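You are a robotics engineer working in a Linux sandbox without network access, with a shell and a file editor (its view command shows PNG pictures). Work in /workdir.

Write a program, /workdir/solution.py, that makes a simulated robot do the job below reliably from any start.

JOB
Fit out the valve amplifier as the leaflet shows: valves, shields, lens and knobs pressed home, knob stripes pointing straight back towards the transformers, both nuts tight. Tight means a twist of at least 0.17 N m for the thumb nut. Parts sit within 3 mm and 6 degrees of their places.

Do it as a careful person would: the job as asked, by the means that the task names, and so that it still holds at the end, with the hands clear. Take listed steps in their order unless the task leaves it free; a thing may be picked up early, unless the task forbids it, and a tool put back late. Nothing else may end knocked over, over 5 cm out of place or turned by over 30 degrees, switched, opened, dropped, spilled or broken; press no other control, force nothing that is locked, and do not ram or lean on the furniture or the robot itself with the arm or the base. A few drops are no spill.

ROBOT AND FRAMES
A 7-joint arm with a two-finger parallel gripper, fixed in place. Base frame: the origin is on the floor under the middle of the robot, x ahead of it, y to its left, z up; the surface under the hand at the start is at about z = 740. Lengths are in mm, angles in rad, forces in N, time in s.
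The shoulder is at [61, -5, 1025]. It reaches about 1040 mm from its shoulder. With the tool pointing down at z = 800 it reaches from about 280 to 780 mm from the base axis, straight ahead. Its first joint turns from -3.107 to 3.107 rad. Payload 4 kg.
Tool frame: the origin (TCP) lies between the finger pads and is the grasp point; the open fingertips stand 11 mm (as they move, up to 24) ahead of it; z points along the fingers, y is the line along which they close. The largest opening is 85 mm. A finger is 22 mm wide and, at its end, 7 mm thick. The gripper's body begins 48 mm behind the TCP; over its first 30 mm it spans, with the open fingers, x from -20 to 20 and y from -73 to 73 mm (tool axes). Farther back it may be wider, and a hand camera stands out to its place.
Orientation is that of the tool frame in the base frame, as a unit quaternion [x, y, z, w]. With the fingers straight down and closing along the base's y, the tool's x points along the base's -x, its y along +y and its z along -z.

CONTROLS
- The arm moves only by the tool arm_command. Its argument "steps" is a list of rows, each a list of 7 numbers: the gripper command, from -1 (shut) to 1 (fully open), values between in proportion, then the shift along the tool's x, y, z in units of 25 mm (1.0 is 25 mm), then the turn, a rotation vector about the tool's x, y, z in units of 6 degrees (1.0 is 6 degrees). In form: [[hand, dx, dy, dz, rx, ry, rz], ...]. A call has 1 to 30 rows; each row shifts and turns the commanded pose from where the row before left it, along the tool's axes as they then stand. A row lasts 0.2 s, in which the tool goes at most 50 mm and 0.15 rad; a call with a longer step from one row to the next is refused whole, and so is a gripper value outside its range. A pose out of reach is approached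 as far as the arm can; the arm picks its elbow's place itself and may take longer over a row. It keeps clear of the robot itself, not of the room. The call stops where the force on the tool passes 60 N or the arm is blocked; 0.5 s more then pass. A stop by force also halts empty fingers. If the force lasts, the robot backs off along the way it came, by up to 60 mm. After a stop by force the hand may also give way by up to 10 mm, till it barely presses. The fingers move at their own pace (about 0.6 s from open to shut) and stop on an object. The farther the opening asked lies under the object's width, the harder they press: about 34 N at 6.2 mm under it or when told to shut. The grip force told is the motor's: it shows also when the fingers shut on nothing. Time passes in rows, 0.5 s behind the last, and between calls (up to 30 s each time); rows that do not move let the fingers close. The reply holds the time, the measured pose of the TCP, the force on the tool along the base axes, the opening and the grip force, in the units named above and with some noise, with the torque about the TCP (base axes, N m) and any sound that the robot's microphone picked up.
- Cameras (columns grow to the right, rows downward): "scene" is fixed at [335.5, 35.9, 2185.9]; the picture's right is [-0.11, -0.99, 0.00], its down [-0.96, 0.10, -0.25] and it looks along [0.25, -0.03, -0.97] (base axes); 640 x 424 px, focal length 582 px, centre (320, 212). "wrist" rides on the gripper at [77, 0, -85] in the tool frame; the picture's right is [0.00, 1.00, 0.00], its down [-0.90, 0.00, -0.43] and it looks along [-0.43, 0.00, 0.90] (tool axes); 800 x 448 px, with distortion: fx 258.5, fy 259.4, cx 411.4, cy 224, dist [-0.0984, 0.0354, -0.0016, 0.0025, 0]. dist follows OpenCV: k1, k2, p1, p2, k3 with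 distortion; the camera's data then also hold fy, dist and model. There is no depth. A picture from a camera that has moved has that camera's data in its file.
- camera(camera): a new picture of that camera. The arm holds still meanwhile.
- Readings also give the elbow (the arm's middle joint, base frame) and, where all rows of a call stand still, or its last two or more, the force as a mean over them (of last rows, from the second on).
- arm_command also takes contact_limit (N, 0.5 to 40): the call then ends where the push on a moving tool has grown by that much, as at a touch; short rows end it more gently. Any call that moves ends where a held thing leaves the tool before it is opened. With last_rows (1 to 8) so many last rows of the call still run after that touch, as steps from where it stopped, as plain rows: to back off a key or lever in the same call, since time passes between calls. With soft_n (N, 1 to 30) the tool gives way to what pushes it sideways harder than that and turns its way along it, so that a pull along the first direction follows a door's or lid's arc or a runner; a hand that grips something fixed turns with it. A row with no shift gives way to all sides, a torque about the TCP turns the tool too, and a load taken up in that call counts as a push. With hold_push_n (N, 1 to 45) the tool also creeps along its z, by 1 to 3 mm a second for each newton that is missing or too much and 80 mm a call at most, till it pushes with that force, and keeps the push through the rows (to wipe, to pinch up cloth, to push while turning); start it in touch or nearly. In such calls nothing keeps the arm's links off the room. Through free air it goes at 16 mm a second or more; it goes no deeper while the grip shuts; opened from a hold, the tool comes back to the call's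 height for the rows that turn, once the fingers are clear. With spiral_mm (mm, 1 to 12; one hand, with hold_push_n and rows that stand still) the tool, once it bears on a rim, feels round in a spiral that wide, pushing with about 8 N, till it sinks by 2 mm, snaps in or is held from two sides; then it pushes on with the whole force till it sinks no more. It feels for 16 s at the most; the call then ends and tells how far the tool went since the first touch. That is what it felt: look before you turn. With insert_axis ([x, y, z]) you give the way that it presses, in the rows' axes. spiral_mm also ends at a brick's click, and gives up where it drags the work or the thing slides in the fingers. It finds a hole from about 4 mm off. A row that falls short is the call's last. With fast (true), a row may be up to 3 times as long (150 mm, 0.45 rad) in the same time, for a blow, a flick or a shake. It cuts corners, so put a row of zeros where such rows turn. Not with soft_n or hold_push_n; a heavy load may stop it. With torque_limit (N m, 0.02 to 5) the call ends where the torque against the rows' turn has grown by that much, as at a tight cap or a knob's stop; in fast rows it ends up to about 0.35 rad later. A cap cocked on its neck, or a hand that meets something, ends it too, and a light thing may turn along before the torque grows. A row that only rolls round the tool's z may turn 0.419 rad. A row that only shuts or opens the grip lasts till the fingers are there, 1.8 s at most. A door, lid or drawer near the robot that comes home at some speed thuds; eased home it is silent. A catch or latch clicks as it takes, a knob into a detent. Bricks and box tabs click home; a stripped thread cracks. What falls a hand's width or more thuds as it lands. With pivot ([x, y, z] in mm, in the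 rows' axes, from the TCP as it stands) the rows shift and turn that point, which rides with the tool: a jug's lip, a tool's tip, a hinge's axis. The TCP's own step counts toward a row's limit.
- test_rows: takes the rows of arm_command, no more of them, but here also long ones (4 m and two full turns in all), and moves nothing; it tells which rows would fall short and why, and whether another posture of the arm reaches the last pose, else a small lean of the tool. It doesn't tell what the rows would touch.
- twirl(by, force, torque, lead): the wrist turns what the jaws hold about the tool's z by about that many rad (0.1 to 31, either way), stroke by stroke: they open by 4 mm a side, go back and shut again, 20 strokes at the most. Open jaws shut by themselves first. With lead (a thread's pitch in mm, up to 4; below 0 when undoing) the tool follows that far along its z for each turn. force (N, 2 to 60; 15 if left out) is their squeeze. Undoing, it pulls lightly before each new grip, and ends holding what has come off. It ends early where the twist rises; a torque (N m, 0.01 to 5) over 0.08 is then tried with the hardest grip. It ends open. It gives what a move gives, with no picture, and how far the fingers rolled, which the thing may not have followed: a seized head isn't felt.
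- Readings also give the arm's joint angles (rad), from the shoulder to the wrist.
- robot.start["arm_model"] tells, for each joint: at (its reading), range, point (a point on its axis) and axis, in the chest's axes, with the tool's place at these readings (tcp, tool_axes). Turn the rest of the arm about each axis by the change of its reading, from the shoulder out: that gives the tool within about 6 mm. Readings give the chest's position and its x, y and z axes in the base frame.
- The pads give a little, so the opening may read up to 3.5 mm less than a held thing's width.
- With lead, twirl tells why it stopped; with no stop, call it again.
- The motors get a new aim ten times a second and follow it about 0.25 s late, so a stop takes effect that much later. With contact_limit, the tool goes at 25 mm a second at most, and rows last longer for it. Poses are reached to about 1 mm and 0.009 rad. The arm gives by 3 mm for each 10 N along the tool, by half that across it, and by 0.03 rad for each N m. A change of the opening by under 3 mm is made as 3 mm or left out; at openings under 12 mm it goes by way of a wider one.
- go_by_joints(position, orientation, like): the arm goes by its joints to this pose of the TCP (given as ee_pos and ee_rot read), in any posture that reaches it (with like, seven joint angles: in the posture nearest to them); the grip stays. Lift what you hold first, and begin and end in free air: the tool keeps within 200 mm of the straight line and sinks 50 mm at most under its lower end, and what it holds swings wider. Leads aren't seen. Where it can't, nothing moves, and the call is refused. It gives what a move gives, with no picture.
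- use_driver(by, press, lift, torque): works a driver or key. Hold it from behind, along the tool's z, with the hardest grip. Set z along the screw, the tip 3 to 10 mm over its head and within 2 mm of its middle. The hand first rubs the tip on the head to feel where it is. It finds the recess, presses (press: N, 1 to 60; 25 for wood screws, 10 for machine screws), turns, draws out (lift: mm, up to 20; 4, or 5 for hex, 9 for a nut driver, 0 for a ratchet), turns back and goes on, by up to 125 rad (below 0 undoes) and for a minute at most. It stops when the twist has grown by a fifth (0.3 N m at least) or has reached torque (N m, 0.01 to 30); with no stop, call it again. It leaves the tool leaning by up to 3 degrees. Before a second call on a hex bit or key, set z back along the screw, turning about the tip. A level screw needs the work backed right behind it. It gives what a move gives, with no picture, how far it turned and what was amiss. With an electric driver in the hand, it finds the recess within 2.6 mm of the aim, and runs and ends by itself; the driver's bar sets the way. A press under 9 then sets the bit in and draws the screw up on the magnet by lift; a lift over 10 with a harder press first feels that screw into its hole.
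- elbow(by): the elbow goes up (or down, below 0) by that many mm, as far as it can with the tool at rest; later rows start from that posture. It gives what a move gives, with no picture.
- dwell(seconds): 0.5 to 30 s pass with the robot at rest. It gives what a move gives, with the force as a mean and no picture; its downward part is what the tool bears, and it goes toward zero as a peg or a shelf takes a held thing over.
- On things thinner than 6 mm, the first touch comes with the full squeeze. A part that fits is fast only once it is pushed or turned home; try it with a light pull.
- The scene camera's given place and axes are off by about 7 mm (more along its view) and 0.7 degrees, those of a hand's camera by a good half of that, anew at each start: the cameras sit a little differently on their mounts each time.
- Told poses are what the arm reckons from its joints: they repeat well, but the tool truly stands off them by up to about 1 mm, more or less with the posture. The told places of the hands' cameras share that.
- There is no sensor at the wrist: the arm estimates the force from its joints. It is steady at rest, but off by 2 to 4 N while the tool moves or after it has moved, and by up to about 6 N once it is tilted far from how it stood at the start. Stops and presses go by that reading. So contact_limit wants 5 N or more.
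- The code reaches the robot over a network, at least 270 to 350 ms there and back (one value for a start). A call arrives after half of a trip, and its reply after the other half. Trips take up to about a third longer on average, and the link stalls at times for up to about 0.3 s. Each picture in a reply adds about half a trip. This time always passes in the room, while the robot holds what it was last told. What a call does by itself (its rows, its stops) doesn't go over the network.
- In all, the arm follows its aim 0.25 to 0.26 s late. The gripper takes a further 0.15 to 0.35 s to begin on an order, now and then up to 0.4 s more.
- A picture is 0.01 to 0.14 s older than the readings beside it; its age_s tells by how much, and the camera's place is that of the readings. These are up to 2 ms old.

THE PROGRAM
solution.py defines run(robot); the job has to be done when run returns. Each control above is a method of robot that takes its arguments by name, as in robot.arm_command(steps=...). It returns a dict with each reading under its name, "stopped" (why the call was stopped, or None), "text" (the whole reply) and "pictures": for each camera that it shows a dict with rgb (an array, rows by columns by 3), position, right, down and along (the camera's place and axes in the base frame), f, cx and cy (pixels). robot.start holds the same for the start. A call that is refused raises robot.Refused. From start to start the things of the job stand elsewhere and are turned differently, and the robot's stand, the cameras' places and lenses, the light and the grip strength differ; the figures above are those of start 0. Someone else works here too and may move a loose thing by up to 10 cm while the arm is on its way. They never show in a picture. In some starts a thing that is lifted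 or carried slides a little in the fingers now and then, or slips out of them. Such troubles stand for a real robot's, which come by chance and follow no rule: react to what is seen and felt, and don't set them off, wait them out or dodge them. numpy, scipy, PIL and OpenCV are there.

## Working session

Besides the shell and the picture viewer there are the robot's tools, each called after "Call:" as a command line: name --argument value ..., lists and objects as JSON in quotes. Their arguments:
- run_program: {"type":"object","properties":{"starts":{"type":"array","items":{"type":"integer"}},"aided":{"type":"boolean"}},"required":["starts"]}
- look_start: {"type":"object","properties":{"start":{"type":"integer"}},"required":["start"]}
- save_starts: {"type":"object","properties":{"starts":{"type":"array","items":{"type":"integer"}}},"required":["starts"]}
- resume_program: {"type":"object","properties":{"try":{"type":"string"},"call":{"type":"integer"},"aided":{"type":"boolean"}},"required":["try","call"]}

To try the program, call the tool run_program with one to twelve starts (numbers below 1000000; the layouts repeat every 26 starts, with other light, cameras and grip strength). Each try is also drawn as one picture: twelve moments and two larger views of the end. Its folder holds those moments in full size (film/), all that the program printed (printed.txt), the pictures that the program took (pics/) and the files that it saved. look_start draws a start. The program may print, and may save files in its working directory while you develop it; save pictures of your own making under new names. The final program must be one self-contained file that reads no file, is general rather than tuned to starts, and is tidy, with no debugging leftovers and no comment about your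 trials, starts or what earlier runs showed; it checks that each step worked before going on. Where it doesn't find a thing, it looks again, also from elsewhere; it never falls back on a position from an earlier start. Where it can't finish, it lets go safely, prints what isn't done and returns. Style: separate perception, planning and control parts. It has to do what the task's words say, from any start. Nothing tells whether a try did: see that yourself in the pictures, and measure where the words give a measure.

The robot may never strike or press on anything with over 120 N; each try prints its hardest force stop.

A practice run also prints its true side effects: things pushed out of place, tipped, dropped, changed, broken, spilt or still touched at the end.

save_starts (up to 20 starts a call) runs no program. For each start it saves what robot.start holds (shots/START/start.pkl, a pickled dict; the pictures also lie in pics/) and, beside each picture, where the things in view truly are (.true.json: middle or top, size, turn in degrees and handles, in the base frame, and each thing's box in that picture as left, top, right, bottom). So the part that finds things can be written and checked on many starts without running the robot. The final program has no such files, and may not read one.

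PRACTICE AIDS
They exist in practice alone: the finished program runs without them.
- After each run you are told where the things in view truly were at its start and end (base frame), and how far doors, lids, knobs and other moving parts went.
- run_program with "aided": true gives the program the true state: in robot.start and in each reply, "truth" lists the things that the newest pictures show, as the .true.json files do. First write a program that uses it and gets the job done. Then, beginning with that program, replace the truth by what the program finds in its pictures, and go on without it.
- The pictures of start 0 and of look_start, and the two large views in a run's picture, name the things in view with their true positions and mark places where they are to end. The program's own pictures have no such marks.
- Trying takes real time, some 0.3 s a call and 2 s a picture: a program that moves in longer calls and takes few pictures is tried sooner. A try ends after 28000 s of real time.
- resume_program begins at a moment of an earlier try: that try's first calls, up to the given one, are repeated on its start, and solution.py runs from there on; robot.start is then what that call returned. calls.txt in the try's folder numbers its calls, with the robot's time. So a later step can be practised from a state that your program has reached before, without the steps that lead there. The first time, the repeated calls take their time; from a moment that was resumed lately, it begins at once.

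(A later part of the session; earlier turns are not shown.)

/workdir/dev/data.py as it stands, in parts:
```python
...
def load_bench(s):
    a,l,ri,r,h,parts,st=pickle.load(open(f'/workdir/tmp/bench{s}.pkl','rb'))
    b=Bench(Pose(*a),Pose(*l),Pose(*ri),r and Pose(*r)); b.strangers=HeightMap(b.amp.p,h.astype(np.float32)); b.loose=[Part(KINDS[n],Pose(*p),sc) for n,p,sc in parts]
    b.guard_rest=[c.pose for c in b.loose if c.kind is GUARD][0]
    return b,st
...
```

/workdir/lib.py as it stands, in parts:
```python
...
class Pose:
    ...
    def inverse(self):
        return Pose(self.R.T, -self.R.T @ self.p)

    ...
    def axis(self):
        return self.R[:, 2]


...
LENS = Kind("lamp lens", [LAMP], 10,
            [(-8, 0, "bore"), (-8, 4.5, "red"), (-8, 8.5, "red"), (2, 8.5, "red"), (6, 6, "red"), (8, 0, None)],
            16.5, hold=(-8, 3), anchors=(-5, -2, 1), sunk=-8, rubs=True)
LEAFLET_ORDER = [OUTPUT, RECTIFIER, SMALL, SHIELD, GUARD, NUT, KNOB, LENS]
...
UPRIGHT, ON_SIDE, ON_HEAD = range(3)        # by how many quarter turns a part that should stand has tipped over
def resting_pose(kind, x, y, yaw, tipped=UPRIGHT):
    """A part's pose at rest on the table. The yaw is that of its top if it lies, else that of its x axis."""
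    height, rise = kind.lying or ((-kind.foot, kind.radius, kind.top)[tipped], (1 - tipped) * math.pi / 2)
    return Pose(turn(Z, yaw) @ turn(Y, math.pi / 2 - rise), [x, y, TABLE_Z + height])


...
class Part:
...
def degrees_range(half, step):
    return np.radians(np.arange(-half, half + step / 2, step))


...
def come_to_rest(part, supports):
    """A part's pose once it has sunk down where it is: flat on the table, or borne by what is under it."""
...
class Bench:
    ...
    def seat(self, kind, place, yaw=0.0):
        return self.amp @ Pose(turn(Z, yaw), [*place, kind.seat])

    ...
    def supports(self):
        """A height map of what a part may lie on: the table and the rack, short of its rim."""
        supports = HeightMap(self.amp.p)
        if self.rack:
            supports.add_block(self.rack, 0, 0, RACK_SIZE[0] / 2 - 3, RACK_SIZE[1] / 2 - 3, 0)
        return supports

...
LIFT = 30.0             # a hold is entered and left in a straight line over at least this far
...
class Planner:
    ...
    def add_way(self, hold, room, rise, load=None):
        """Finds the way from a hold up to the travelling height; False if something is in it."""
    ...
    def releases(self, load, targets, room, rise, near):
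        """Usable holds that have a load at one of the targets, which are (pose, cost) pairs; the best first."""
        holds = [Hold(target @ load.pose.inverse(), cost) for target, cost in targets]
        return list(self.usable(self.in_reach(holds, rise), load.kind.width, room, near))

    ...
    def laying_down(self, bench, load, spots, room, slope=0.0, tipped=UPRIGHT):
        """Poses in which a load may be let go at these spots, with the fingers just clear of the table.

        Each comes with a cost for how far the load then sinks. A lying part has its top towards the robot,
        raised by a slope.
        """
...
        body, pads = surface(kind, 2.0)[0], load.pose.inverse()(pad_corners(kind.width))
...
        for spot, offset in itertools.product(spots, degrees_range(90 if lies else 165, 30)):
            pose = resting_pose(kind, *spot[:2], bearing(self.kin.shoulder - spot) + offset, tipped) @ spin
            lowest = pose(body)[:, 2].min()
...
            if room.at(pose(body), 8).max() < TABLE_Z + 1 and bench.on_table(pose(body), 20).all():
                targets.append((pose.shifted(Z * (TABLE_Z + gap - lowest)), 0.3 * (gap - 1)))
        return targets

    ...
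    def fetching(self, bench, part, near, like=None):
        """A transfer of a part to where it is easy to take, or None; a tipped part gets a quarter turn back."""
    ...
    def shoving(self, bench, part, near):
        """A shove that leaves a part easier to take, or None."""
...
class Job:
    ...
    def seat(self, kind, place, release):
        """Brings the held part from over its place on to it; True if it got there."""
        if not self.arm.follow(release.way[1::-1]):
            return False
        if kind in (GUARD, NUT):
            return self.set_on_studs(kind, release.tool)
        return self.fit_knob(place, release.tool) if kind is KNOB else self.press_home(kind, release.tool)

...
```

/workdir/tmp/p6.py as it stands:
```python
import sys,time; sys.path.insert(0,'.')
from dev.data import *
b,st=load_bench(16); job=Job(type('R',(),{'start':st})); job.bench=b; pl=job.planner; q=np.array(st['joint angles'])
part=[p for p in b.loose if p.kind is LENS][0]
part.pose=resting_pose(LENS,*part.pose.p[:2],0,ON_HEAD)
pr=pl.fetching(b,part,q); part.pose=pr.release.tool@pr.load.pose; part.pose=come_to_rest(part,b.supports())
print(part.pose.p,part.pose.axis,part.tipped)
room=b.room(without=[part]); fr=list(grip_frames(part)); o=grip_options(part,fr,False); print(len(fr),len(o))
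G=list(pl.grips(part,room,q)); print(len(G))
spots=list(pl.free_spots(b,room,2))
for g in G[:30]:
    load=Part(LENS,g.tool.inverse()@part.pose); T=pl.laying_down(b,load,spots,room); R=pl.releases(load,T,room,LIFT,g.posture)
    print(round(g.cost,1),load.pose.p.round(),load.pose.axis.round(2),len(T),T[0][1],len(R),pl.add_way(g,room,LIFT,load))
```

```bash
cd /workdir; cat >> tmp/p6.py <<'E'
print(spots, pl.fetching(b,part,q) is not None)
for g in G[3:12]:
    load=Part(LENS,g.tool.inverse()@part.pose); T=pl.laying_down(b,load,spots,room); R=pl.releases(load,T,room,LIFT,g.posture)
    print([(r.tool.p.round(),r.tool.axis.round(1),round(r.cost,1),pl.add_way(r,room,LIFT,load)) for r in R[:4]])
E
OMP_NUM_THREADS=1 python tmp/p6.py | tail -10 | sed 's/array//g;s/np.float64//g'; cat src/c1_kin.py
```

```text
[([396.11, 210.52, 740.  ]), ([ 346.11, -279.48,  740.  ])] True
[(([ 346., -299.,  766.]), ([-0. ,  0.8, -0.6]), (4.7), False), (([ 337., -296.,  766.]), ([ 0.4,  0.7, -0.6]), (4.7), True), (([402., 192., 766.]), ([-0.2,  0.8, -0.6]), (4.8), True), (([400., 229., 766.]), ([-0.2, -0.8, -0.6]), (4.8), False)]
[]
[(([ 346., -299.,  766.]), ([-0. ,  0.8, -0.6]), (4.1), False), (([ 337., -296.,  766.]), ([ 0.4,  0.7, -0.6]), (4.1), True), (([402., 192., 766.]), ([-0.2,  0.8, -0.6]), (4.2), True), (([400., 229., 766.]), ([-0.2, -0.8, -0.6]), (4.2), False)]
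[]
[]
[(([ 346., -298.,  767.]), ([-0. ,  0.7, -0.7]), (4.1), True), (([ 337., -296.,  767.]), ([ 0.3,  0.6, -0.7]), (4.1), True), (([ 362., -288.,  767.]), ([-0.6,  0.3, -0.7]), (4.2), False), (([402., 193., 767.]), ([-0.2,  0.7, -0.7]), (4.2), True)]
[(([ 336., -297.,  764.]), ([ 0.4,  0.8, -0.5]), (4.0), True), (([390., 230., 764.]), ([ 0.3, -0.8, -0.5]), (4.2), True), (([ 346., -299.,  764.]), ([-0. ,  0.9, -0.5]), (4.2), False), (([402., 191., 764.]), ([-0.3,  0.8, -0.5]), (4.2), True)]
[(([409., 199., 768.]), ([-0.4,  0.4, -0.8]), (4.0), True), (([ 338., -294.,  768.]), ([ 0.3,  0.5, -0.8]), (4.0), True), (([ 346., -296.,  768.]), ([-0. ,  0.6, -0.8]), (4.0), True), (([ 361., -288.,  768.]), ([-0.5,  0.3, -0.8]), (4.0), False)]
[(([407., 200., 769.]), ([-0.4,  0.3, -0.9]), (3.2), True), (([ 339., -293.,  769.]), ([ 0.2,  0.4, -0.9]), (3.3), True), (([ 346., -295.,  769.]), ([-0. ,  0.5, -0.9]), (3.3), True), (([ 354., -292.,  769.]), ([-0.3,  0.4, -0.9]), (3.3), True)]

# ======================================================================================
# Planning
# ======================================================================================


def euler_zyz(R):
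    """Both sets of (roll, bend, roll) angles of a stack of rotations."""
    first = np.arctan2(R[:, 1, 2], R[:, 0, 2])
    rest = turn(Z, -first) @ R
    bend = np.arctan2(rest[:, 0, 2], rest[:, 2, 2])
    last = np.arctan2(rest[:, 1, 0], rest[:, 1, 1])
    return (np.column_stack([first, bend, last]),
            np.column_stack([wrap(first + math.pi), -bend, wrap(last + math.pi)]))


class Kinematics:
    """The arm's postures, from the model that the robot gives of itself."""

    SWIVELS = np.radians(np.arange(-50, 51, 5.0))

    def __init__(self, start):
        model = start["arm_model"]
        chest = Pose(np.array(start["chest axes"]).T, start["chest position"])
        self.at = np.array(model["at"])
        self.low, self.high = np.array(model["range"]).T
        self.points = chest(model["point"])
        self.axes = unit(np.array(model["axis"]) @ chest.R.T)
        tool_axes = np.array(model["tool_axes"]) @ chest.R.T
        self.tool = Pose(axes_from(tool_axes[2], tool_axes[0]), chest(model["tcp"]))
        (tcp,), (R,), (joints,), (axes,) = self.forward(np.zeros(7))
        self.shoulder = np.append(joints[0, :2], joints[1, 2])
        self.upper, self.fore, self.hand = np.diff([joints[1, 2], joints[3, 2], joints[5, 2], tcp[2]])
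        self.root = axes_from(Z, np.cross(axes[1], Z))
        self.flange = self.root.T @ R
        self.reach = self.upper + self.fore - 6

    def forward(self, q):
        """Tool positions, tool rotations, joint points and joint axes for a stack of postures."""
        q = np.atleast_2d(q)
        R, shift = np.tile(np.eye(3), (len(q), 1, 1)), np.zeros((len(q), 3))
        joints, axes = [], []
        for j in range(7):
            joints.append(R @ self.points[j] + shift)
            axes.append(R @ self.axes[j])
            R = R @ turn(self.axes[j], q[:, j] - self.at[j])
            shift = joints[-1] - R @ self.points[j]
        return R @ self.tool.p + shift, R @ self.tool.R, np.stack(joints, 1), np.stack(axes, 1)

    def stretch(self, p, z):
        """Distance from the shoulder to the wrist for tool positions p and tool axes z."""
        return np.linalg.norm(p - self.hand * z - self.shoulder, axis=-1)

    def postures(self, pose):
        """Postures that reach a pose, and how awkward each one is."""
        span = pose.p - self.hand * pose.axis - self.shoulder
        d = np.linalg.norm(span)
        if not 260 < d < self.reach:
            return np.zeros((0, 7)), np.zeros(0)
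        up, side, along = axes_from(span, Z).T
        rise = math.acos((self.upper ** 2 + d ** 2 - self.fore ** 2) / (2 * self.upper * d))
        lean = np.outer(np.cos(self.SWIVELS), up) + np.outer(np.sin(self.SWIVELS), side)
        upper = math.cos(rise) * along + math.sin(rise) * lean
        hinge = unit(np.cross(upper, span))
        bend = math.acos((d ** 2 - self.upper ** 2 - self.fore ** 2) / (2 * self.upper * self.fore))
        frames = np.stack([np.cross(hinge, upper), hinge, upper], -1)
        one, other = euler_zyz(self.root.T @ frames)
        shoulder = np.where(np.abs(one[:, 2:]) < np.abs(other[:, 2:]), one, other) * [1, 1, -1]
        wrists = euler_zyz((frames @ turn(Y, bend)).transpose(0, 2, 1) @ pose.R @ self.flange.T)
        q = np.vstack([np.column_stack([shoulder, np.full(len(upper), bend), wrist * [-1, 1, -1]])
                       for wrist in wrists])
        room = np.minimum(q - self.low, self.high - q)
        cost = (1.2 * np.tile(self.SWIVELS, 2) ** 2 + 0.3 * q[:, 2] ** 2 + 0.12 * q[:, 4] ** 2
                + 12 * np.sum(np.maximum(0.4 - room, 0) ** 2, axis=1) + 6 * np.maximum(q[:, 3] - 1.95, 0) ** 2
                + 8 * np.maximum(0.5 - q[:, 5], 0) ** 2 + 30 * np.maximum(0.15 - q[:, 1], 0) ** 2)
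        allowed = (room.min(axis=1) > 0.1) & (q[:, 5] > -0.4)
        return q[allowed], cost[allowed]

    def posture(self, pose, near=None, keenness=1.0):
        """The best posture for a pose and its cost, or (None, inf)."""
        q, cost = self.postures(pose)
        if not len(q):
            return None, math.inf
        if near is not None:
            cost = cost + keenness * (0.15 * np.abs(q - near).max(axis=1) + 0.02 * np.abs(q - near).sum(axis=1))
        best = cost.argmin()
        return q[best], cost[best]
```

```bash
cd /workdir; python - <<'E'
from dev.ed import sub
sub('c3_planner.py','''        for spot, offset in itertools.product(spots, degrees_range(90 if lies else 165, 30)):
''','''        offsets = np.radians([-90, -70, 70, 90]) if tipped else degrees_range(90 if lies else 165, 30)
        for spot, offset in itertools.product(spots, offsets):
''')
sub('c3_planner.py','''        Each comes with a cost for how far the load then sinks. A lying part has its top towards the robot,
        raised by a slope.
''','''        Each comes with a cost for how far the load then sinks. A valve or shield has its top towards the robot,
        raised by a slope; a tipped part lies crosswise, so that it can be taken from either end.
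''')
E
dev/build.sh lib.py; cat > tmp/p5.py <<'E'
import sys,time; sys.path.insert(0,'.')
from dev.data import *
rng=np.random.default_rng(1)
for s in map(int,sys.argv[1:]):
    b,st=load_bench(s); job=Job(type('R',(),{'start':st})); job.bench=b; pl=job.planner; q=np.array(st['joint angles']); o=f'{s} '
    for k in LEAFLET_ORDER[:5]:
        for place in k.places: b.fitted[k,place]=Part(k,b.seat(k,place))
    b.loose=[p for p in b.loose if not p.kind.long]
    for part in b.loose:
        keep=part.pose; kind=part.kind
        for tipped in (ON_HEAD,ON_SIDE):
            part.pose=resting_pose(kind,*keep.p[:2],rng.uniform(-3,3),tipped); o+=' '+kind.name[0]
            while part.tipped:
                pr=pl.fetching(b,part,q)
                if not pr:
                    sh=pl.shoving(b,part,q)
                    o+=f'NONE{part.tipped}{part.pose.p[:2].round()}{part.pose.axis[:2].round(1)}{"S" if sh else ""}'; break
                part.pose=pr.release.tool@pr.load.pose; part.pose=come_to_rest(part,b.supports()); o+='.'
        part.pose=keep
    print(o,flush=True)
E
export OMP_NUM_THREADS=1; (python tmp/p5.py $(seq 0 2 25) > tmp/s7a.txt 2>&1 &); time python tmp/p5.py $(seq 1 2 25) > tmp/s7b.txt 2>&1; sleep 20; cat tmp/s7a.txt tmp/s7b.txt | sort -n
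```

```text
0  t.. t. k.. k. k.. kNONE1[ 543. -243.][ 0.9 -0.4]S k.. kNONE1[ 687. -269.][ 0.9 -0.5]S k.. k. t.. tNONE1[529. -40.][1.  0.2] l.. l.
1  t.. t. k.. k. k.. kNONE1[ 729. -340.][ 0.9 -0.4]S k.. kNONE1[ 674. -428.][ 0.9 -0.5]S k.. k. t.. tNONE1[ 757. -266.][1.  0.2]S l.. l.
2  t.. tNONE1[ 522. -172.][ 1.  -0.3]S t.. tNONE1[ 446. -335.][ 0.8 -0.5] k.. k. k.. k. k.. k. k.. k. l.. lNONE1[ 588. -406.][ 0.2 -1. ]S
3  t.. t. t.. tNONE1[ 702. -308.][ 0.8 -0.5]S k.. kNONE1[ 684. -444.][ 0.1 -1. ]S k.. kNONE1[ 665. -375.][ 0.3 -1. ]S k.. k. l.. l. k.. k.
4  t.. tNONE1[ 469. -135.][-0.9  0.3] k.. k. t.. t. k.. k. k.. kNONE1[ 559. -254.][1.  0.2]S k.. k. l.. l.
5  k.. k. k.. k. k.. k. t.. t. t.. t. k.. k. l.. l.
6  t.. t. t.. t. k.. k. k.. k. k.. k. k.. kNONE1[ 530. -262.][-0.2  1. ]S l.. l.
7  t.. t. k.. k. k.. k. t.. tNONE1[ 743. -278.][-0.3  0.9]S k.. k. k.. k. l.. l.
8  t.. t. k.. kNONE1[ 494. -301.][ 1.  -0.2] t.. t. k.. k. k.. kNONE1[ 569. -394.][ 0.3 -1. ] k.. k. l.. l.
9  t.. t. k.. kNONE1[ 524. -225.][ 1.  -0.2] t.. t. k.. k. k.. kNONE1[ 625. -449.][ 0.3 -1. ]S k.. k. l.. l.
10  t.. tNONE1[ 569. -447.][ 1.  -0.1]S k.. kNONE1[ 514. -326.][ 0.9 -0.4]S k.. k. k.. k. t.. t. k.. k. l.. lNONE1[ 475. -601.][-0.2 -1. ]S
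11  t.. tNONE1[ 431. -275.][ 1.  -0.1] t.. tNONE1[ 451. -448.][ 0.9 -0.4] k.. k. k.. k. k.. k. k.. kNONE1[ 578. -509.][ 0. -1.]S l.. lNONE1[ 571. -654.][-0.2 -1. ]S
12  t.. t. t.. t. k.. kNONE1[ 131. -753.][ 0.5 -0.9]S k.. kNONE1[ 214. -561.][-0.4 -0.9] k.. k. k.. kNONE1[ 243. -449.][ 0.9 -0.5] l.. l.
13  t.. t. t.. tNONE1[749. -35.][-0.4 -0.9] k.. kNONE1[ 545. -413.][ 0.5 -0.9] k.. k. k.. k. k.. kNONE1[ 565. -211.][ 0.9 -0.5]S l.. l.
14  t.. tNONE1[ 584. -210.][0.2 1. ]S k.. kNONE1[ 645. -470.][ 0.9 -0.4]S k.. k. k.. kNONE1[ 559. -276.][ 0.6 -0.8] k.. k. t.. t. l.. l.
15  k.. k. k.. kNONE1[ 619. -543.][ 0.9 -0.4]S t.. tNONE1[ 639. -458.][0.7 0.7]S t.. tNONE1[ 641. -403.][ 0.6 -0.8]S k.. k. k.. k. l.. lNONE1[ 795. -574.][-0.8 -0.5]S
16  t.. t. k.. kNONE1[ 470. -668.][-0.6 -0.8]S t.. tNONE1[ 442. -480.][ 0.9 -0.5] k.. kNONE1[ 405. -757.][ 1.  -0.3]S k.. k. k.. kNONE1[ 562. -569.][ 0.7 -0.7]S l.. lNONE1[ 567. -700.][ 0.7 -0.7]S
17  t.. t. t.. t. k.. kNONE1[ 564. -502.][ 0.9 -0.5]S k.. kNONE1[ 644. -429.][ 1.  -0.3]S k.. k. k.. kNONE1[ 579. -319.][ 0.7 -0.7]S l.. lNONE1[ 592. -448.][ 0.7 -0.7]S
18  t.. t. t.. tNONE1[ 612. -435.][ 0.4 -0.9]S k.. k. k.. k. k.. k. k.. kNONE1[ 531. -363.][-0.8  0.6]S l.. lNONE1[ 551. -596.][1. 0.]S
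19  t.. t. t.. tNONE1[ 581. -112.][ 0.4 -0.9]S k.. k. k.. k. k.. k. l.. l. k.. kNONE1[ 672. -157.][1. 0.]S
20  t.. tNONE1[ 592. -245.][ 1.  -0.1] k.. k. k.. k. k.. kNONE1[ 474. -184.][-0.  1.]S k.. kNONE1[ 671. -471.][-0.5 -0.9]S t.. tNONE1[ 697. -300.][ 0.8 -0.6]S l.. l.
21  k.. k. t.. t. k.. k. t.. t. k.. k. k.. kNONE1[ 690. -201.][ 0.8 -0.6]S l.. l.
22  t.. t. k.. kNONE1[ 670. -379.][ 0.8 -0.6]S k.. k. k.. k. k.. k. t.. tNONE1[ 542. -455.][ 0.4 -0.9]S l.. l.
23  t.. t. t.. tNONE1[ 586. -220.][ 0.8 -0.6] k.. k. k.. k. k.. k. k.. k. l.. l.
25  t.. t. k.. kNONE1[ 538. -408.][ 0.7 -0.7] k.. kNONE1[ 579. -506.][ 0.8 -0.7]S t.. t. k.. k. k.. k. l.. lNONE1[ 643. -556.][ 0.9 -0.3]S
real	3m5.551s
user	3m1.465s
sys	0m2.074s
```

```bash
cd /workdir && ls src dev tmp | head -120 && wc -l src/*
```

```text
dev:
arm7.py
base0.py
brief.sh
build.sh
cam0.py
data.py
drops.py
e1.py
e10.py
e11.py
e12.py
e13.py
e14.py
e15.py
e2.py
e3.py
e4.py
e5.py
e6.py
e7.py
e8.py
e9.py
ed.py
exp.sh
half2.py
hard.py
kin0.py
knobs.py
logs.py
m1.py
m2.py
m3.py
m4.py
mont.py
rec.py
rec2.py
tips.py
wrap.py
x0.py
x1.py

src:
a1_base.py
a2_things.py
a3_parts.py
b1_view.py
b2_parts.py
b3_room.py
c1_kin.py
c2_plan.py
c3_planner.py
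c4_looks.py
d_control.py
e_job.py

tmp:
a.png
a1.png
a1.py
a2.png
acc.pkl
b.png
bench0.pkl
bench1.pkl
bench10.pkl
bench11.pkl
bench12.pkl
bench13.pkl
bench14.pkl
bench15.pkl
bench16.pkl
bench17.pkl
bench18.pkl
bench19.pkl
bench2.pkl
bench20.pkl
bench21.pkl
bench22.pkl
bench23.pkl
bench24.pkl
bench25.pkl
bench3.pkl
bench4.pkl
bench5.pkl
bench6.pkl
bench7.pkl
bench8.pkl
bench9.pkl
c.png
c.py
c1.py
c2_old.py
cal.pkl
cal0.pkl
cal1.pkl
cal10.pkl
cal11.pkl
cal12.pkl
cal13.pkl
cal14.pkl
cal15.pkl
cal16.pkl
cal18.pkl
cal19.pkl
cal2.pkl
cal20.pkl
cal21.pkl
cal22.pkl
cal23.pkl
cal24.pkl
cal25.pkl
cal3.pkl
cal4.pkl
cal5.pkl
cal6.pkl
cal7.pkl
cal8.pkl
cal9.pkl
cls.pkl
    87 src/a1_base.py
    77 src/a2_things.py
   137 src/a3_parts.py
   269 src/b1_view.py
   271 src/b2_parts.py
   255 src/b3_room.py
    88 src/c1_kin.py
   165 src/c2_plan.py
   312 src/c3_planner.py
    72 src/c4_looks.py
   118 src/d_control.py
   452 src/e_job.py
  2303 total
```

```bash
cd /workdir && cat src/c3_planner.py
```

```text
class Planner:
    """Chooses holds and ways for the hand."""

    def __init__(self, kin):
        self.kin = kin
        self.mishaps = []       # poses of the tool at which a hold went wrong

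    def pulled_in(self, pose):
        """A pose moved towards the robot as far as is needed for easy reach."""
        wrist = pose.p - self.kin.hand * pose.axis - self.kin.shoulder
        excess = np.linalg.norm(wrist[:2]) - math.sqrt(EASY_REACH ** 2 - wrist[2] ** 2)
        return pose.shifted(-unit(wrist * [1, 1, 0]) * max(excess, 0))

    def ill_fame(self, tool):
        """The added cost of a hold that is much like some that went wrong."""
        return 1.5 * sum(np.linalg.norm(tool.p - pose.p) < 25 and np.trace(tool.R.T @ pose.R) > 2.9
                         for pose in self.mishaps)

    def trouble_at(self, point):
        """A measure of how hard it is to work at a point: by what went wrong there, and by its distance."""
        return (sum(np.linalg.norm(point - pose.p) < 70 for pose in self.mishaps) // 3
                + np.linalg.norm(point - self.kin.shoulder) / 1000)

    def in_reach(self, holds, rise):
        """The holds from which the tool can rise so far, with a cost for working near the end of the reach."""
        p, z = (np.reshape(v, (-1, 3)) for v in ([h.tool.p for h in holds], [h.tool.axis for h in holds]))
        stretch = np.array([self.kin.stretch(p + up * Z, z) for up in (0, rise)])
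        return [replace(hold, cost=hold.cost + max(most - 700, 0) / 25 + self.ill_fame(hold.tool))
                for hold, least, most in zip(holds, stretch.min(axis=0), stretch.max(axis=0))
                if least > 300 and most < self.kin.reach - 1]

    def forearm_is_clear(self, room, postures):
        joints = self.kin.forward(postures)[2]
        points = joints[:, 5, None] + np.linspace(0, 1, 8)[:, None] * (joints[:, 3] - joints[:, 5])[:, None]
        return bool(np.all(points[..., 2] - 55 > room.at(points, 40)))

    def usable(self, holds, width, room, near, spares=(14, 10, 6)):
        """The holds that have room for the hand, with their openings, postures and full costs, roughly best first."""
        for batch in itertools.batched(sorted(holds, key=lambda hold: hold.cost), 150):
            found = []
            batch = list(itertools.compress(batch, hand_is_clear(room, [hold.tool for hold in batch], width)))
            for spare, roomy, cost in zip(spares, (True, False, False), (0, 0.6, 1.5)):
                clear = np.all([hand_is_clear(room, [hold.tool.shifted(way_out(hold.tool) * back) for hold in batch],
                                              width + spare, roomy) for back in (0, 12)], axis=0)
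                for hold in itertools.compress(batch, clear):
                    posture, effort = self.kin.posture(hold.tool, near)
                    if posture is not None:
                        found.append(Hold(hold.tool, hold.cost + cost + effort, width + spare, posture))
                batch = list(itertools.compress(batch, ~clear))
            yield from sorted(found, key=lambda hold: hold.cost)

    def add_way(self, hold, room, rise, load=None):
        """Finds the way from a hold up to the travelling height; False if something is in it."""
        low = hold.tool.shifted(way_out(hold.tool) * rise)
        highest = [up for up in np.arange(0, TRAVEL_Z - low.p[2], 10)
                   if up == 0 or self.kin.stretch(low.p + up * Z, low.axis) < EASY_REACH + 10][-1]
        straight = self.pulled_in(low.shifted((TRAVEL_Z - low.p[2]) * Z))
        backed = [self.pulled_in(straight.shifted(-back * unit(low.axis * [1, 1, 0]))) for back in (60, 120)]
        knees = [low.shifted(up * Z) for up in (highest, min(highest, 60), 0)]
        for knee, top in itertools.product(knees, [straight] + backed):
            poses = [between(a, b, share) for a, b in ((low, knee), (knee, top)) for share in np.linspace(0, 1, 14)]
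            if (hand_is_clear(room, poses, hold.opening).all() and hand_is_clear(room, [top], FULL_OPENING, True)[0]
                    and (not load or stays_over(room, poses[15:], load.points(4.0), 2, 1).all())
                    and self.kin.posture(top)[0] is not None):
                hold.way = [low, knee, top]
                return self.forearm_is_clear(room, hold.posture)
        return False

    def grips(self, part, room, near, to_fit=False, like=None):
        """Usable holds of a part, roughly from the best on; with like, only those turned much like that pose."""
        frames = [R for R in grip_frames(part) if like is None or np.trace(R.T @ like.R) > 2.94]
        return self.usable(self.in_reach(grip_options(part, frames, to_fit), LIFT), part.kind.width, room, near)

    def releases(self, load, targets, room, rise, near):
        """Usable holds that have a load at one of the targets, which are (pose, cost) pairs; the best first."""
        holds = [Hold(target @ load.pose.inverse(), cost) for target, cost in targets]
        return list(self.usable(self.in_reach(holds, rise), load.kind.width, room, near))

    def transfer(self, grips, targets, room, rise, breadth):
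        """The cheapest transfer by one of the (hold, part) pairs to a pose that targets gives for its load, or None."""
        plans = []
        for count, (grip, part) in enumerate(grips):
            best = min((plan.cost for plan in plans), default=math.inf)
            if count > 40 * breadth or len(plans) > 3 * breadth or (count > 10 and grip.cost > best):
                break
            load = Part(part.kind, grip.tool.inverse() @ part.pose)
            releases = self.releases(load, targets(load), room, rise, grip.posture)
            if releases and self.add_way(grip, room, LIFT, load):
                plans += [Transfer(grip, release, load) for release in releases[:3]]
        plans.sort(key=lambda plan: plan.cost)
        return next((plan for plan in plans if self.add_way(plan.release, room, rise, plan.load)), None)

    def fitting(self, bench, part, place, near, like=None):
        """A transfer of a part straight to its place, or None."""
        room = bench.room(without=[part, bench.fitted.get((SMALL, place))])
        seats = [(bench.seat(part.kind, place, yaw), 0.0) for yaw in part.kind.yaws]
        grips = ((grip, part) for grip in self.grips(part, room, near, True, like))
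        return self.transfer(grips, lambda _: seats, room, part.kind.rise, 40)

    def screwing(self, bench, place, near):
        """The most upright hold from which the wrist can screw a nut down its stud, or None."""
        room, nut = bench.room(without=[bench.fitted.get((NUT, place))]), bench.seat(NUT, place).p
        outward = heading(bearing(nut - self.kin.shoulder))
        for lean in np.radians(np.arange(0, 20, 1.0)):
            z = outward * math.sin(lean) - Z * math.cos(lean)
            tip = nut + z * (NUT.top - 2 - 23 * math.sin(lean))
            frames = axes_from(z, outward) @ turn(Z, degrees_range(150, 30))
            holds = [Hold(Pose(R, tip - z * fingertip(NUT.width))) for R in frames]
            for hold in self.usable(self.in_reach(holds, 6), NUT.width, room, near, spares=(14, 14)):
                if self.add_way(hold, room, 16):
                    return hold
        return None

    def free_spots(self, bench, room, count):
        """Spots in easy reach with the most bare table round them."""
        points = room.grid(TABLE_Z, 10.0)
        bare = (room.at(points, 8) < TABLE_Z + 1) & bench.on_table(points, 10)
        space = cv2.distanceTransform(bare.astype(np.uint8), cv2.DIST_L2, 5) * 10
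        distance = np.linalg.norm((points - self.kin.shoulder)[..., :2], axis=-1)
        merit = (np.minimum(space, 110) - 0.3 * np.abs(distance - 480)
                 - 0.02 * np.linalg.norm(points - bench.amp.p, axis=-1))
        for _ in range(count):
            spot = points.reshape(-1, 3)[merit.argmax()]
            merit[np.linalg.norm(points - spot, axis=-1) < 120] = -np.inf
            yield spot

    def laying_down(self, bench, load, spots, room, slope=0.0, tipped=UPRIGHT):
        """Poses in which a load may be let go at these spots, with the fingers just clear of the table.

        Each comes with a cost for how far the load then sinks. A valve or shield has its top towards the robot,
        raised by a slope; a tipped part lies crosswise, so that it can be taken from either end.
        """
        kind, lies, targets = load.kind, load.kind.lying or tipped == ON_SIDE, []
        body, pads = surface(kind, 2.0)[0], load.pose.inverse()(pad_corners(kind.width))
        spin = Pose(turn(Y, -slope) @ turn(Z, -bearing(load.pose.R[2])) if lies else np.eye(3), np.zeros(3))
        offsets = np.radians([-90, -70, 70, 90]) if tipped else degrees_range(90 if lies else 165, 30)
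        for spot, offset in itertools.product(spots, offsets):
            pose = resting_pose(kind, *spot[:2], bearing(self.kin.shoulder - spot) + offset, tipped) @ spin
            lowest = pose(body)[:, 2].min()
            gap = np.clip(lowest - pose(pads)[:, 2].min() + 2.5, 1, 13)
            if room.at(pose(body), 8).max() < TABLE_Z + 1 and bench.on_table(pose(body), 20).all():
                targets.append((pose.shifted(Z * (TABLE_Z + gap - lowest)), 0.3 * (gap - 1)))
        return targets

    def putting_down(self, bench, load, near):
        """Holds that lay a load on a free spot, as flat as the grip allows."""
        room = bench.room()
        spots = list(self.free_spots(bench, room, 4))
        for slope in np.radians([0, 15, 30, 45, 60]):
            releases = self.releases(load, self.laying_down(bench, load, spots, room, slope), room, LIFT, near)
            yield from itertools.islice((hold for hold in releases if self.add_way(hold, room, LIFT, load)), 3)

    def gathering_grips(self, part, room, full_room, near, like):
        """Wide holds, askew to a part or off its middle, that bring it into line as the fingers shut.

        Each comes with the part as it then lies.
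        """
        sideways = unit(np.cross(Z, part.spine if part.kind.long else part.pose.p - self.kin.shoulder))
        moves = [(skew, 0) for skew in (12, 24, 36, 45)] * part.kind.long
        moves += itertools.product((0, 12, -12) if part.kind.long else (0,), (10, 20))
        for sign, (skew, offset) in itertools.product((1, -1), moves):
            pose = part.pose.turned(Z * math.radians(sign * skew), part.pose.p).shifted(sign * offset * sideways)
            moved = Part(part.kind, pose)
            points = moved.points(4.0)
            if np.any(room.at(points) > points[:, 2] + 3):
                continue
            for grip in itertools.islice(self.grips(moved, room, near, like=like), 100):
                tools = [grip.tool.shifted(way_out(grip.tool) * back) for back in (0, 12)]
                swept = itertools.takewhile(lambda opening: hand_is_clear(room, tools, opening).all(),
                                            np.arange(grip.opening, FULL_OPENING, 5))
                opening = next((wider for opening, wider in itertools.pairwise(swept)
                                if hand_is_clear(full_room, tools, opening).all()), None)
                if opening and straddles(grip.tool, opening, part):
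                    yield replace(grip, opening=opening, cost=grip.cost + abs(skew) / 14 + offset / 8), moved

    def fetching(self, bench, part, near, like=None):
        """A transfer of a part to where it is easy to take, or None; a tipped part gets a quarter turn back."""
        room = bench.room(without=[part])
        targets = functools.partial(self.laying_down, bench, spots=list(self.free_spots(bench, room, 2)), room=room,
                                    tipped=max(part.tipped - 1, UPRIGHT))

        def plan(grips):
            return self.transfer(grips, targets, room, LIFT, 10)

        plans = [plan((grip, part) for grip in self.grips(part, room, near, like=like))]
        if not plans[0] or plans[0].grip.cost > 7:
            grips = self.gathering_grips(part, room, bench.room(), near, like)
            plans.append(plan(sorted(grips, key=lambda grip: grip[0].cost)))
        return min(filter(None, plans), key=lambda plan: plan.cost, default=None)

    def useful_shifts(self, bench, part, room):
        """Shifts over the table that leave a part easier to take, as (gain, direction, length, on top)."""
        grid = plane_grid(Pose(np.eye(3), part.pose.p), 300, 300, 4.0).reshape(-1, 3)
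        heights = np.where(bench.on_table(grid), room.at(grid) - TABLE_Z, 40)
        points, wanted = grid[heights > 3], 22 + 0.6 * heights[heights > 3].clip(0, 120)
        for offset in degrees_range(180, 15)[1:]:
            direction, lengths = heading(bearing(part.spine) + offset), np.arange(0, 151, 5.0)
            shifts = np.outer(lengths, direction)
            gaps = gaps_round(part, shifts, points)
            far = np.linalg.norm((part.pose.p + shifts - self.kin.shoulder)[:, :2], axis=1)
            trouble = (np.maximum(wanted - gaps, 0).max(axis=1, initial=0) / 25
                       + np.maximum(30 - gaps.min(axis=1, initial=30), 0) / 25 + np.maximum(far - 650, 0) / 70)
            free = np.logical_and.accumulate(np.all(gaps > np.minimum(gaps[0], 3) - 3, axis=1))
            gains = np.where(free, trouble[0] - trouble - lengths / 300, 0)
            askew = abs(math.sin(2 * offset)) if part.kind.lying else 0
            for on_top, most in ((False, 150), (False, 50), (True, 15)):
                best = gains[lengths <= most].argmax()
                if gains[best] > 0.1 and (part.kind.lying or not on_top):
                    yield gains[best] * (1 - 0.6 * askew) * (0.6 if on_top else 1), direction, lengths[best], on_top

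    def holds_on_top(self, part, along, opening):
        """Holds with the shut fingers, or with one of the open ones, on a lying part this far from its middle."""
        top = part.pose(along * Z) + part.kind.width / 2 * Z
        frames = shoving_frames(bearing(top - self.kin.shoulder), 3, 90)
        return self.in_reach([Hold(Pose(R, top - lowest_spot(R, opening, side)), cost)
                              for R, cost in frames for side in ((1, -1) if opening else (0,))], LIFT)

    def holds_behind(self, part, point, direction, full_room):
        """Holds with the shut fingers low over the table, close behind a point of a part."""
        holds, behind = [], []
        low = TABLE_Z + 0.5 * part.kind.radius if part.kind.lying else max(TABLE_Z + 3, point[2] - 9)
        for R, cost in shoving_frames(bearing(point - self.kin.shoulder), 5, 45):
            height = low - lowest_spot(R, 0, 0)[2]
            nose = R[:, 2] * min((point[2] - height) / R[2, 2], fingertip(0))
            holds.append(Hold(Pose(R, point - nose).at_height(height), cost))
        holds = self.in_reach(holds, 0)
        for back in part.kind.radius + np.arange(10, 70, 4):
            tools = [hold.tool.shifted(-direction * back) for hold in holds]
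            clear = hand_is_clear(full_room, tools, 0)
            behind += [Hold(tool.shifted(-2 * direction), hold.cost + back / 50)
                       for hold, tool in itertools.compress(zip(holds, tools), clear)]
            holds = list(itertools.compress(holds, ~clear))
        return self.in_reach(behind, LIFT)

    def guard_swings(self, guard, room):
        """Pulls off the guard's middle that swing one end towards the robot, as (point, direction, length)."""
        across = unit(np.cross(Z, guard.spine))
        direction = across * np.sign(across @ (self.kin.shoulder - guard.pose.p))
        nearer = guard.spine * np.sign(guard.spine @ (self.kin.shoulder - guard.pose.p))
        pivot = guard.pose.p - GUARD_REST_BLOCKS[1][0] * nearer
        for angle, along in itertools.product(np.radians([40, 28, 16]), (40, 100)):
            swung = Part(GUARD, guard.pose.turned(unit(np.cross(nearer, direction)) * angle, pivot))
            if room.at(swung.points(4.0), 3).max() <= TABLE_Z + GUARD_REST_HEIGHT:
                point = guard.pose.p + along * nearer
                yield point, direction, np.linalg.norm(point - pivot) * math.tan(angle)

    def shoving(self, bench, part, near):
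        """A shove that leaves a part easier to take, or None."""
        room, full_room = bench.room(without=[part]), bench.room()

        def best(holds, opening, room):
            return list(itertools.islice(self.usable(holds, opening, room, near, (0, 0)), 40))

        @functools.cache
        def starts_on_top(along):
            return [hold for opening in (0, 40, 80)
                    for hold in best(self.holds_on_top(part, along, opening), opening, room)]

        def pushes(point, direction, length):
            for start in best(self.holds_behind(part, point, direction, full_room), 0, full_room):
                free = stays_over(full_room, [start.tool.shifted(direction * run) for run in range(50)],
                                  hand_points(0)[0], 0, 0)
                if not free.all():
                    yield start, direction * (length + free.argmin()), False

        def drags(direction, length):
            for run, share in itertools.product((2.2 * length, 1.4 * length), (0, -0.2, 0.2, -0.4, 0.4, -0.55, 0.55)):
                along = share * part.kind.top
                if abs(along + run * direction @ part.spine) < 0.82 * part.kind.top:    # at its very end it would tip up
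                    yield from ((start, direction * run, True) for start in starts_on_top(along))

        ways = [pushes(*swing) for swing in self.guard_swings(part, room)] if part.kind is GUARD else []
        ways += [drags(direction, length) if on_top else pushes(part.pose.p, direction, length) for
                 _, direction, length, on_top in sorted(self.useful_shifts(bench, part, room), key=lambda way: -way[0])]
        for start, run, on_top in itertools.chain(*ways):
            path = [start.tool.shifted(run * share) for share in np.linspace(0, 1, 12)]
            end = Hold(path[-1], 0.0, start.opening, self.kin.posture(path[-1], start.posture)[0])
            if (end.posture is not None and hand_is_clear(room, path, start.opening).all()
                    and self.add_way(start, full_room, LIFT) and self.add_way(end, room, LIFT)):
                return Shove(start, end, on_top)
        return None

    def poses_along(self, start, goal, count):
        """The tool's poses as the joints turn evenly from one posture to another."""
        p, R, _, _ = self.kin.forward(np.linspace(start, goal, count))
        return list(map(Pose, R, p))

    def swing_is_clear(self, start, goal, room, opening, load):
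        """True if the arm keeps well away from everything on its way from one posture to another."""
        poses = self.poses_along(start, goal, 25)[1:-1]
        clouds = [*hand_points(round(opening))] + ([load.points(4.0)] if load else [])
        return (all(stays_over(room, poses, points, 14, 9).all() for points in clouds)
                and self.forearm_is_clear(room, np.linspace(start, goal, 25)[1:-1]))

    def route(self, start, goal, room, opening, load):
        """Postures to swing through from one posture to another, each swing fairly straight; or None."""
        lean_back, bend = np.eye(7)[1], np.eye(7)[3]
        for back, folded in ((0, 0), (0.15, 0), (0.2, 0.3), (0.35, 0.3), (0.45, 0.6)):
            detour = folded * bend - back * lean_back
            stops = [start, *(np.linspace(start, goal, 7)[[1, 5]] + detour if back else []), goal]
            if all(self.swing_is_clear(a, b, room, opening, load) for a, b in itertools.pairwise(stops)):
                return [q for a, b in itertools.pairwise(stops) for q in self.straight_swings(a, b)]
        return None

    def straight_swings(self, start, goal):
        p = np.array([pose.p for pose in self.poses_along(start, goal, 9)])
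        if np.linalg.norm(p - np.linspace(p[0], p[-1], 9), axis=1).max() < 110 and p[:, 2].min() > p[::8, 2].min() - 30:
            return [goal]
        middle = (start + goal) / 2
        return self.straight_swings(start, middle) + self.straight_swings(middle, goal)
```

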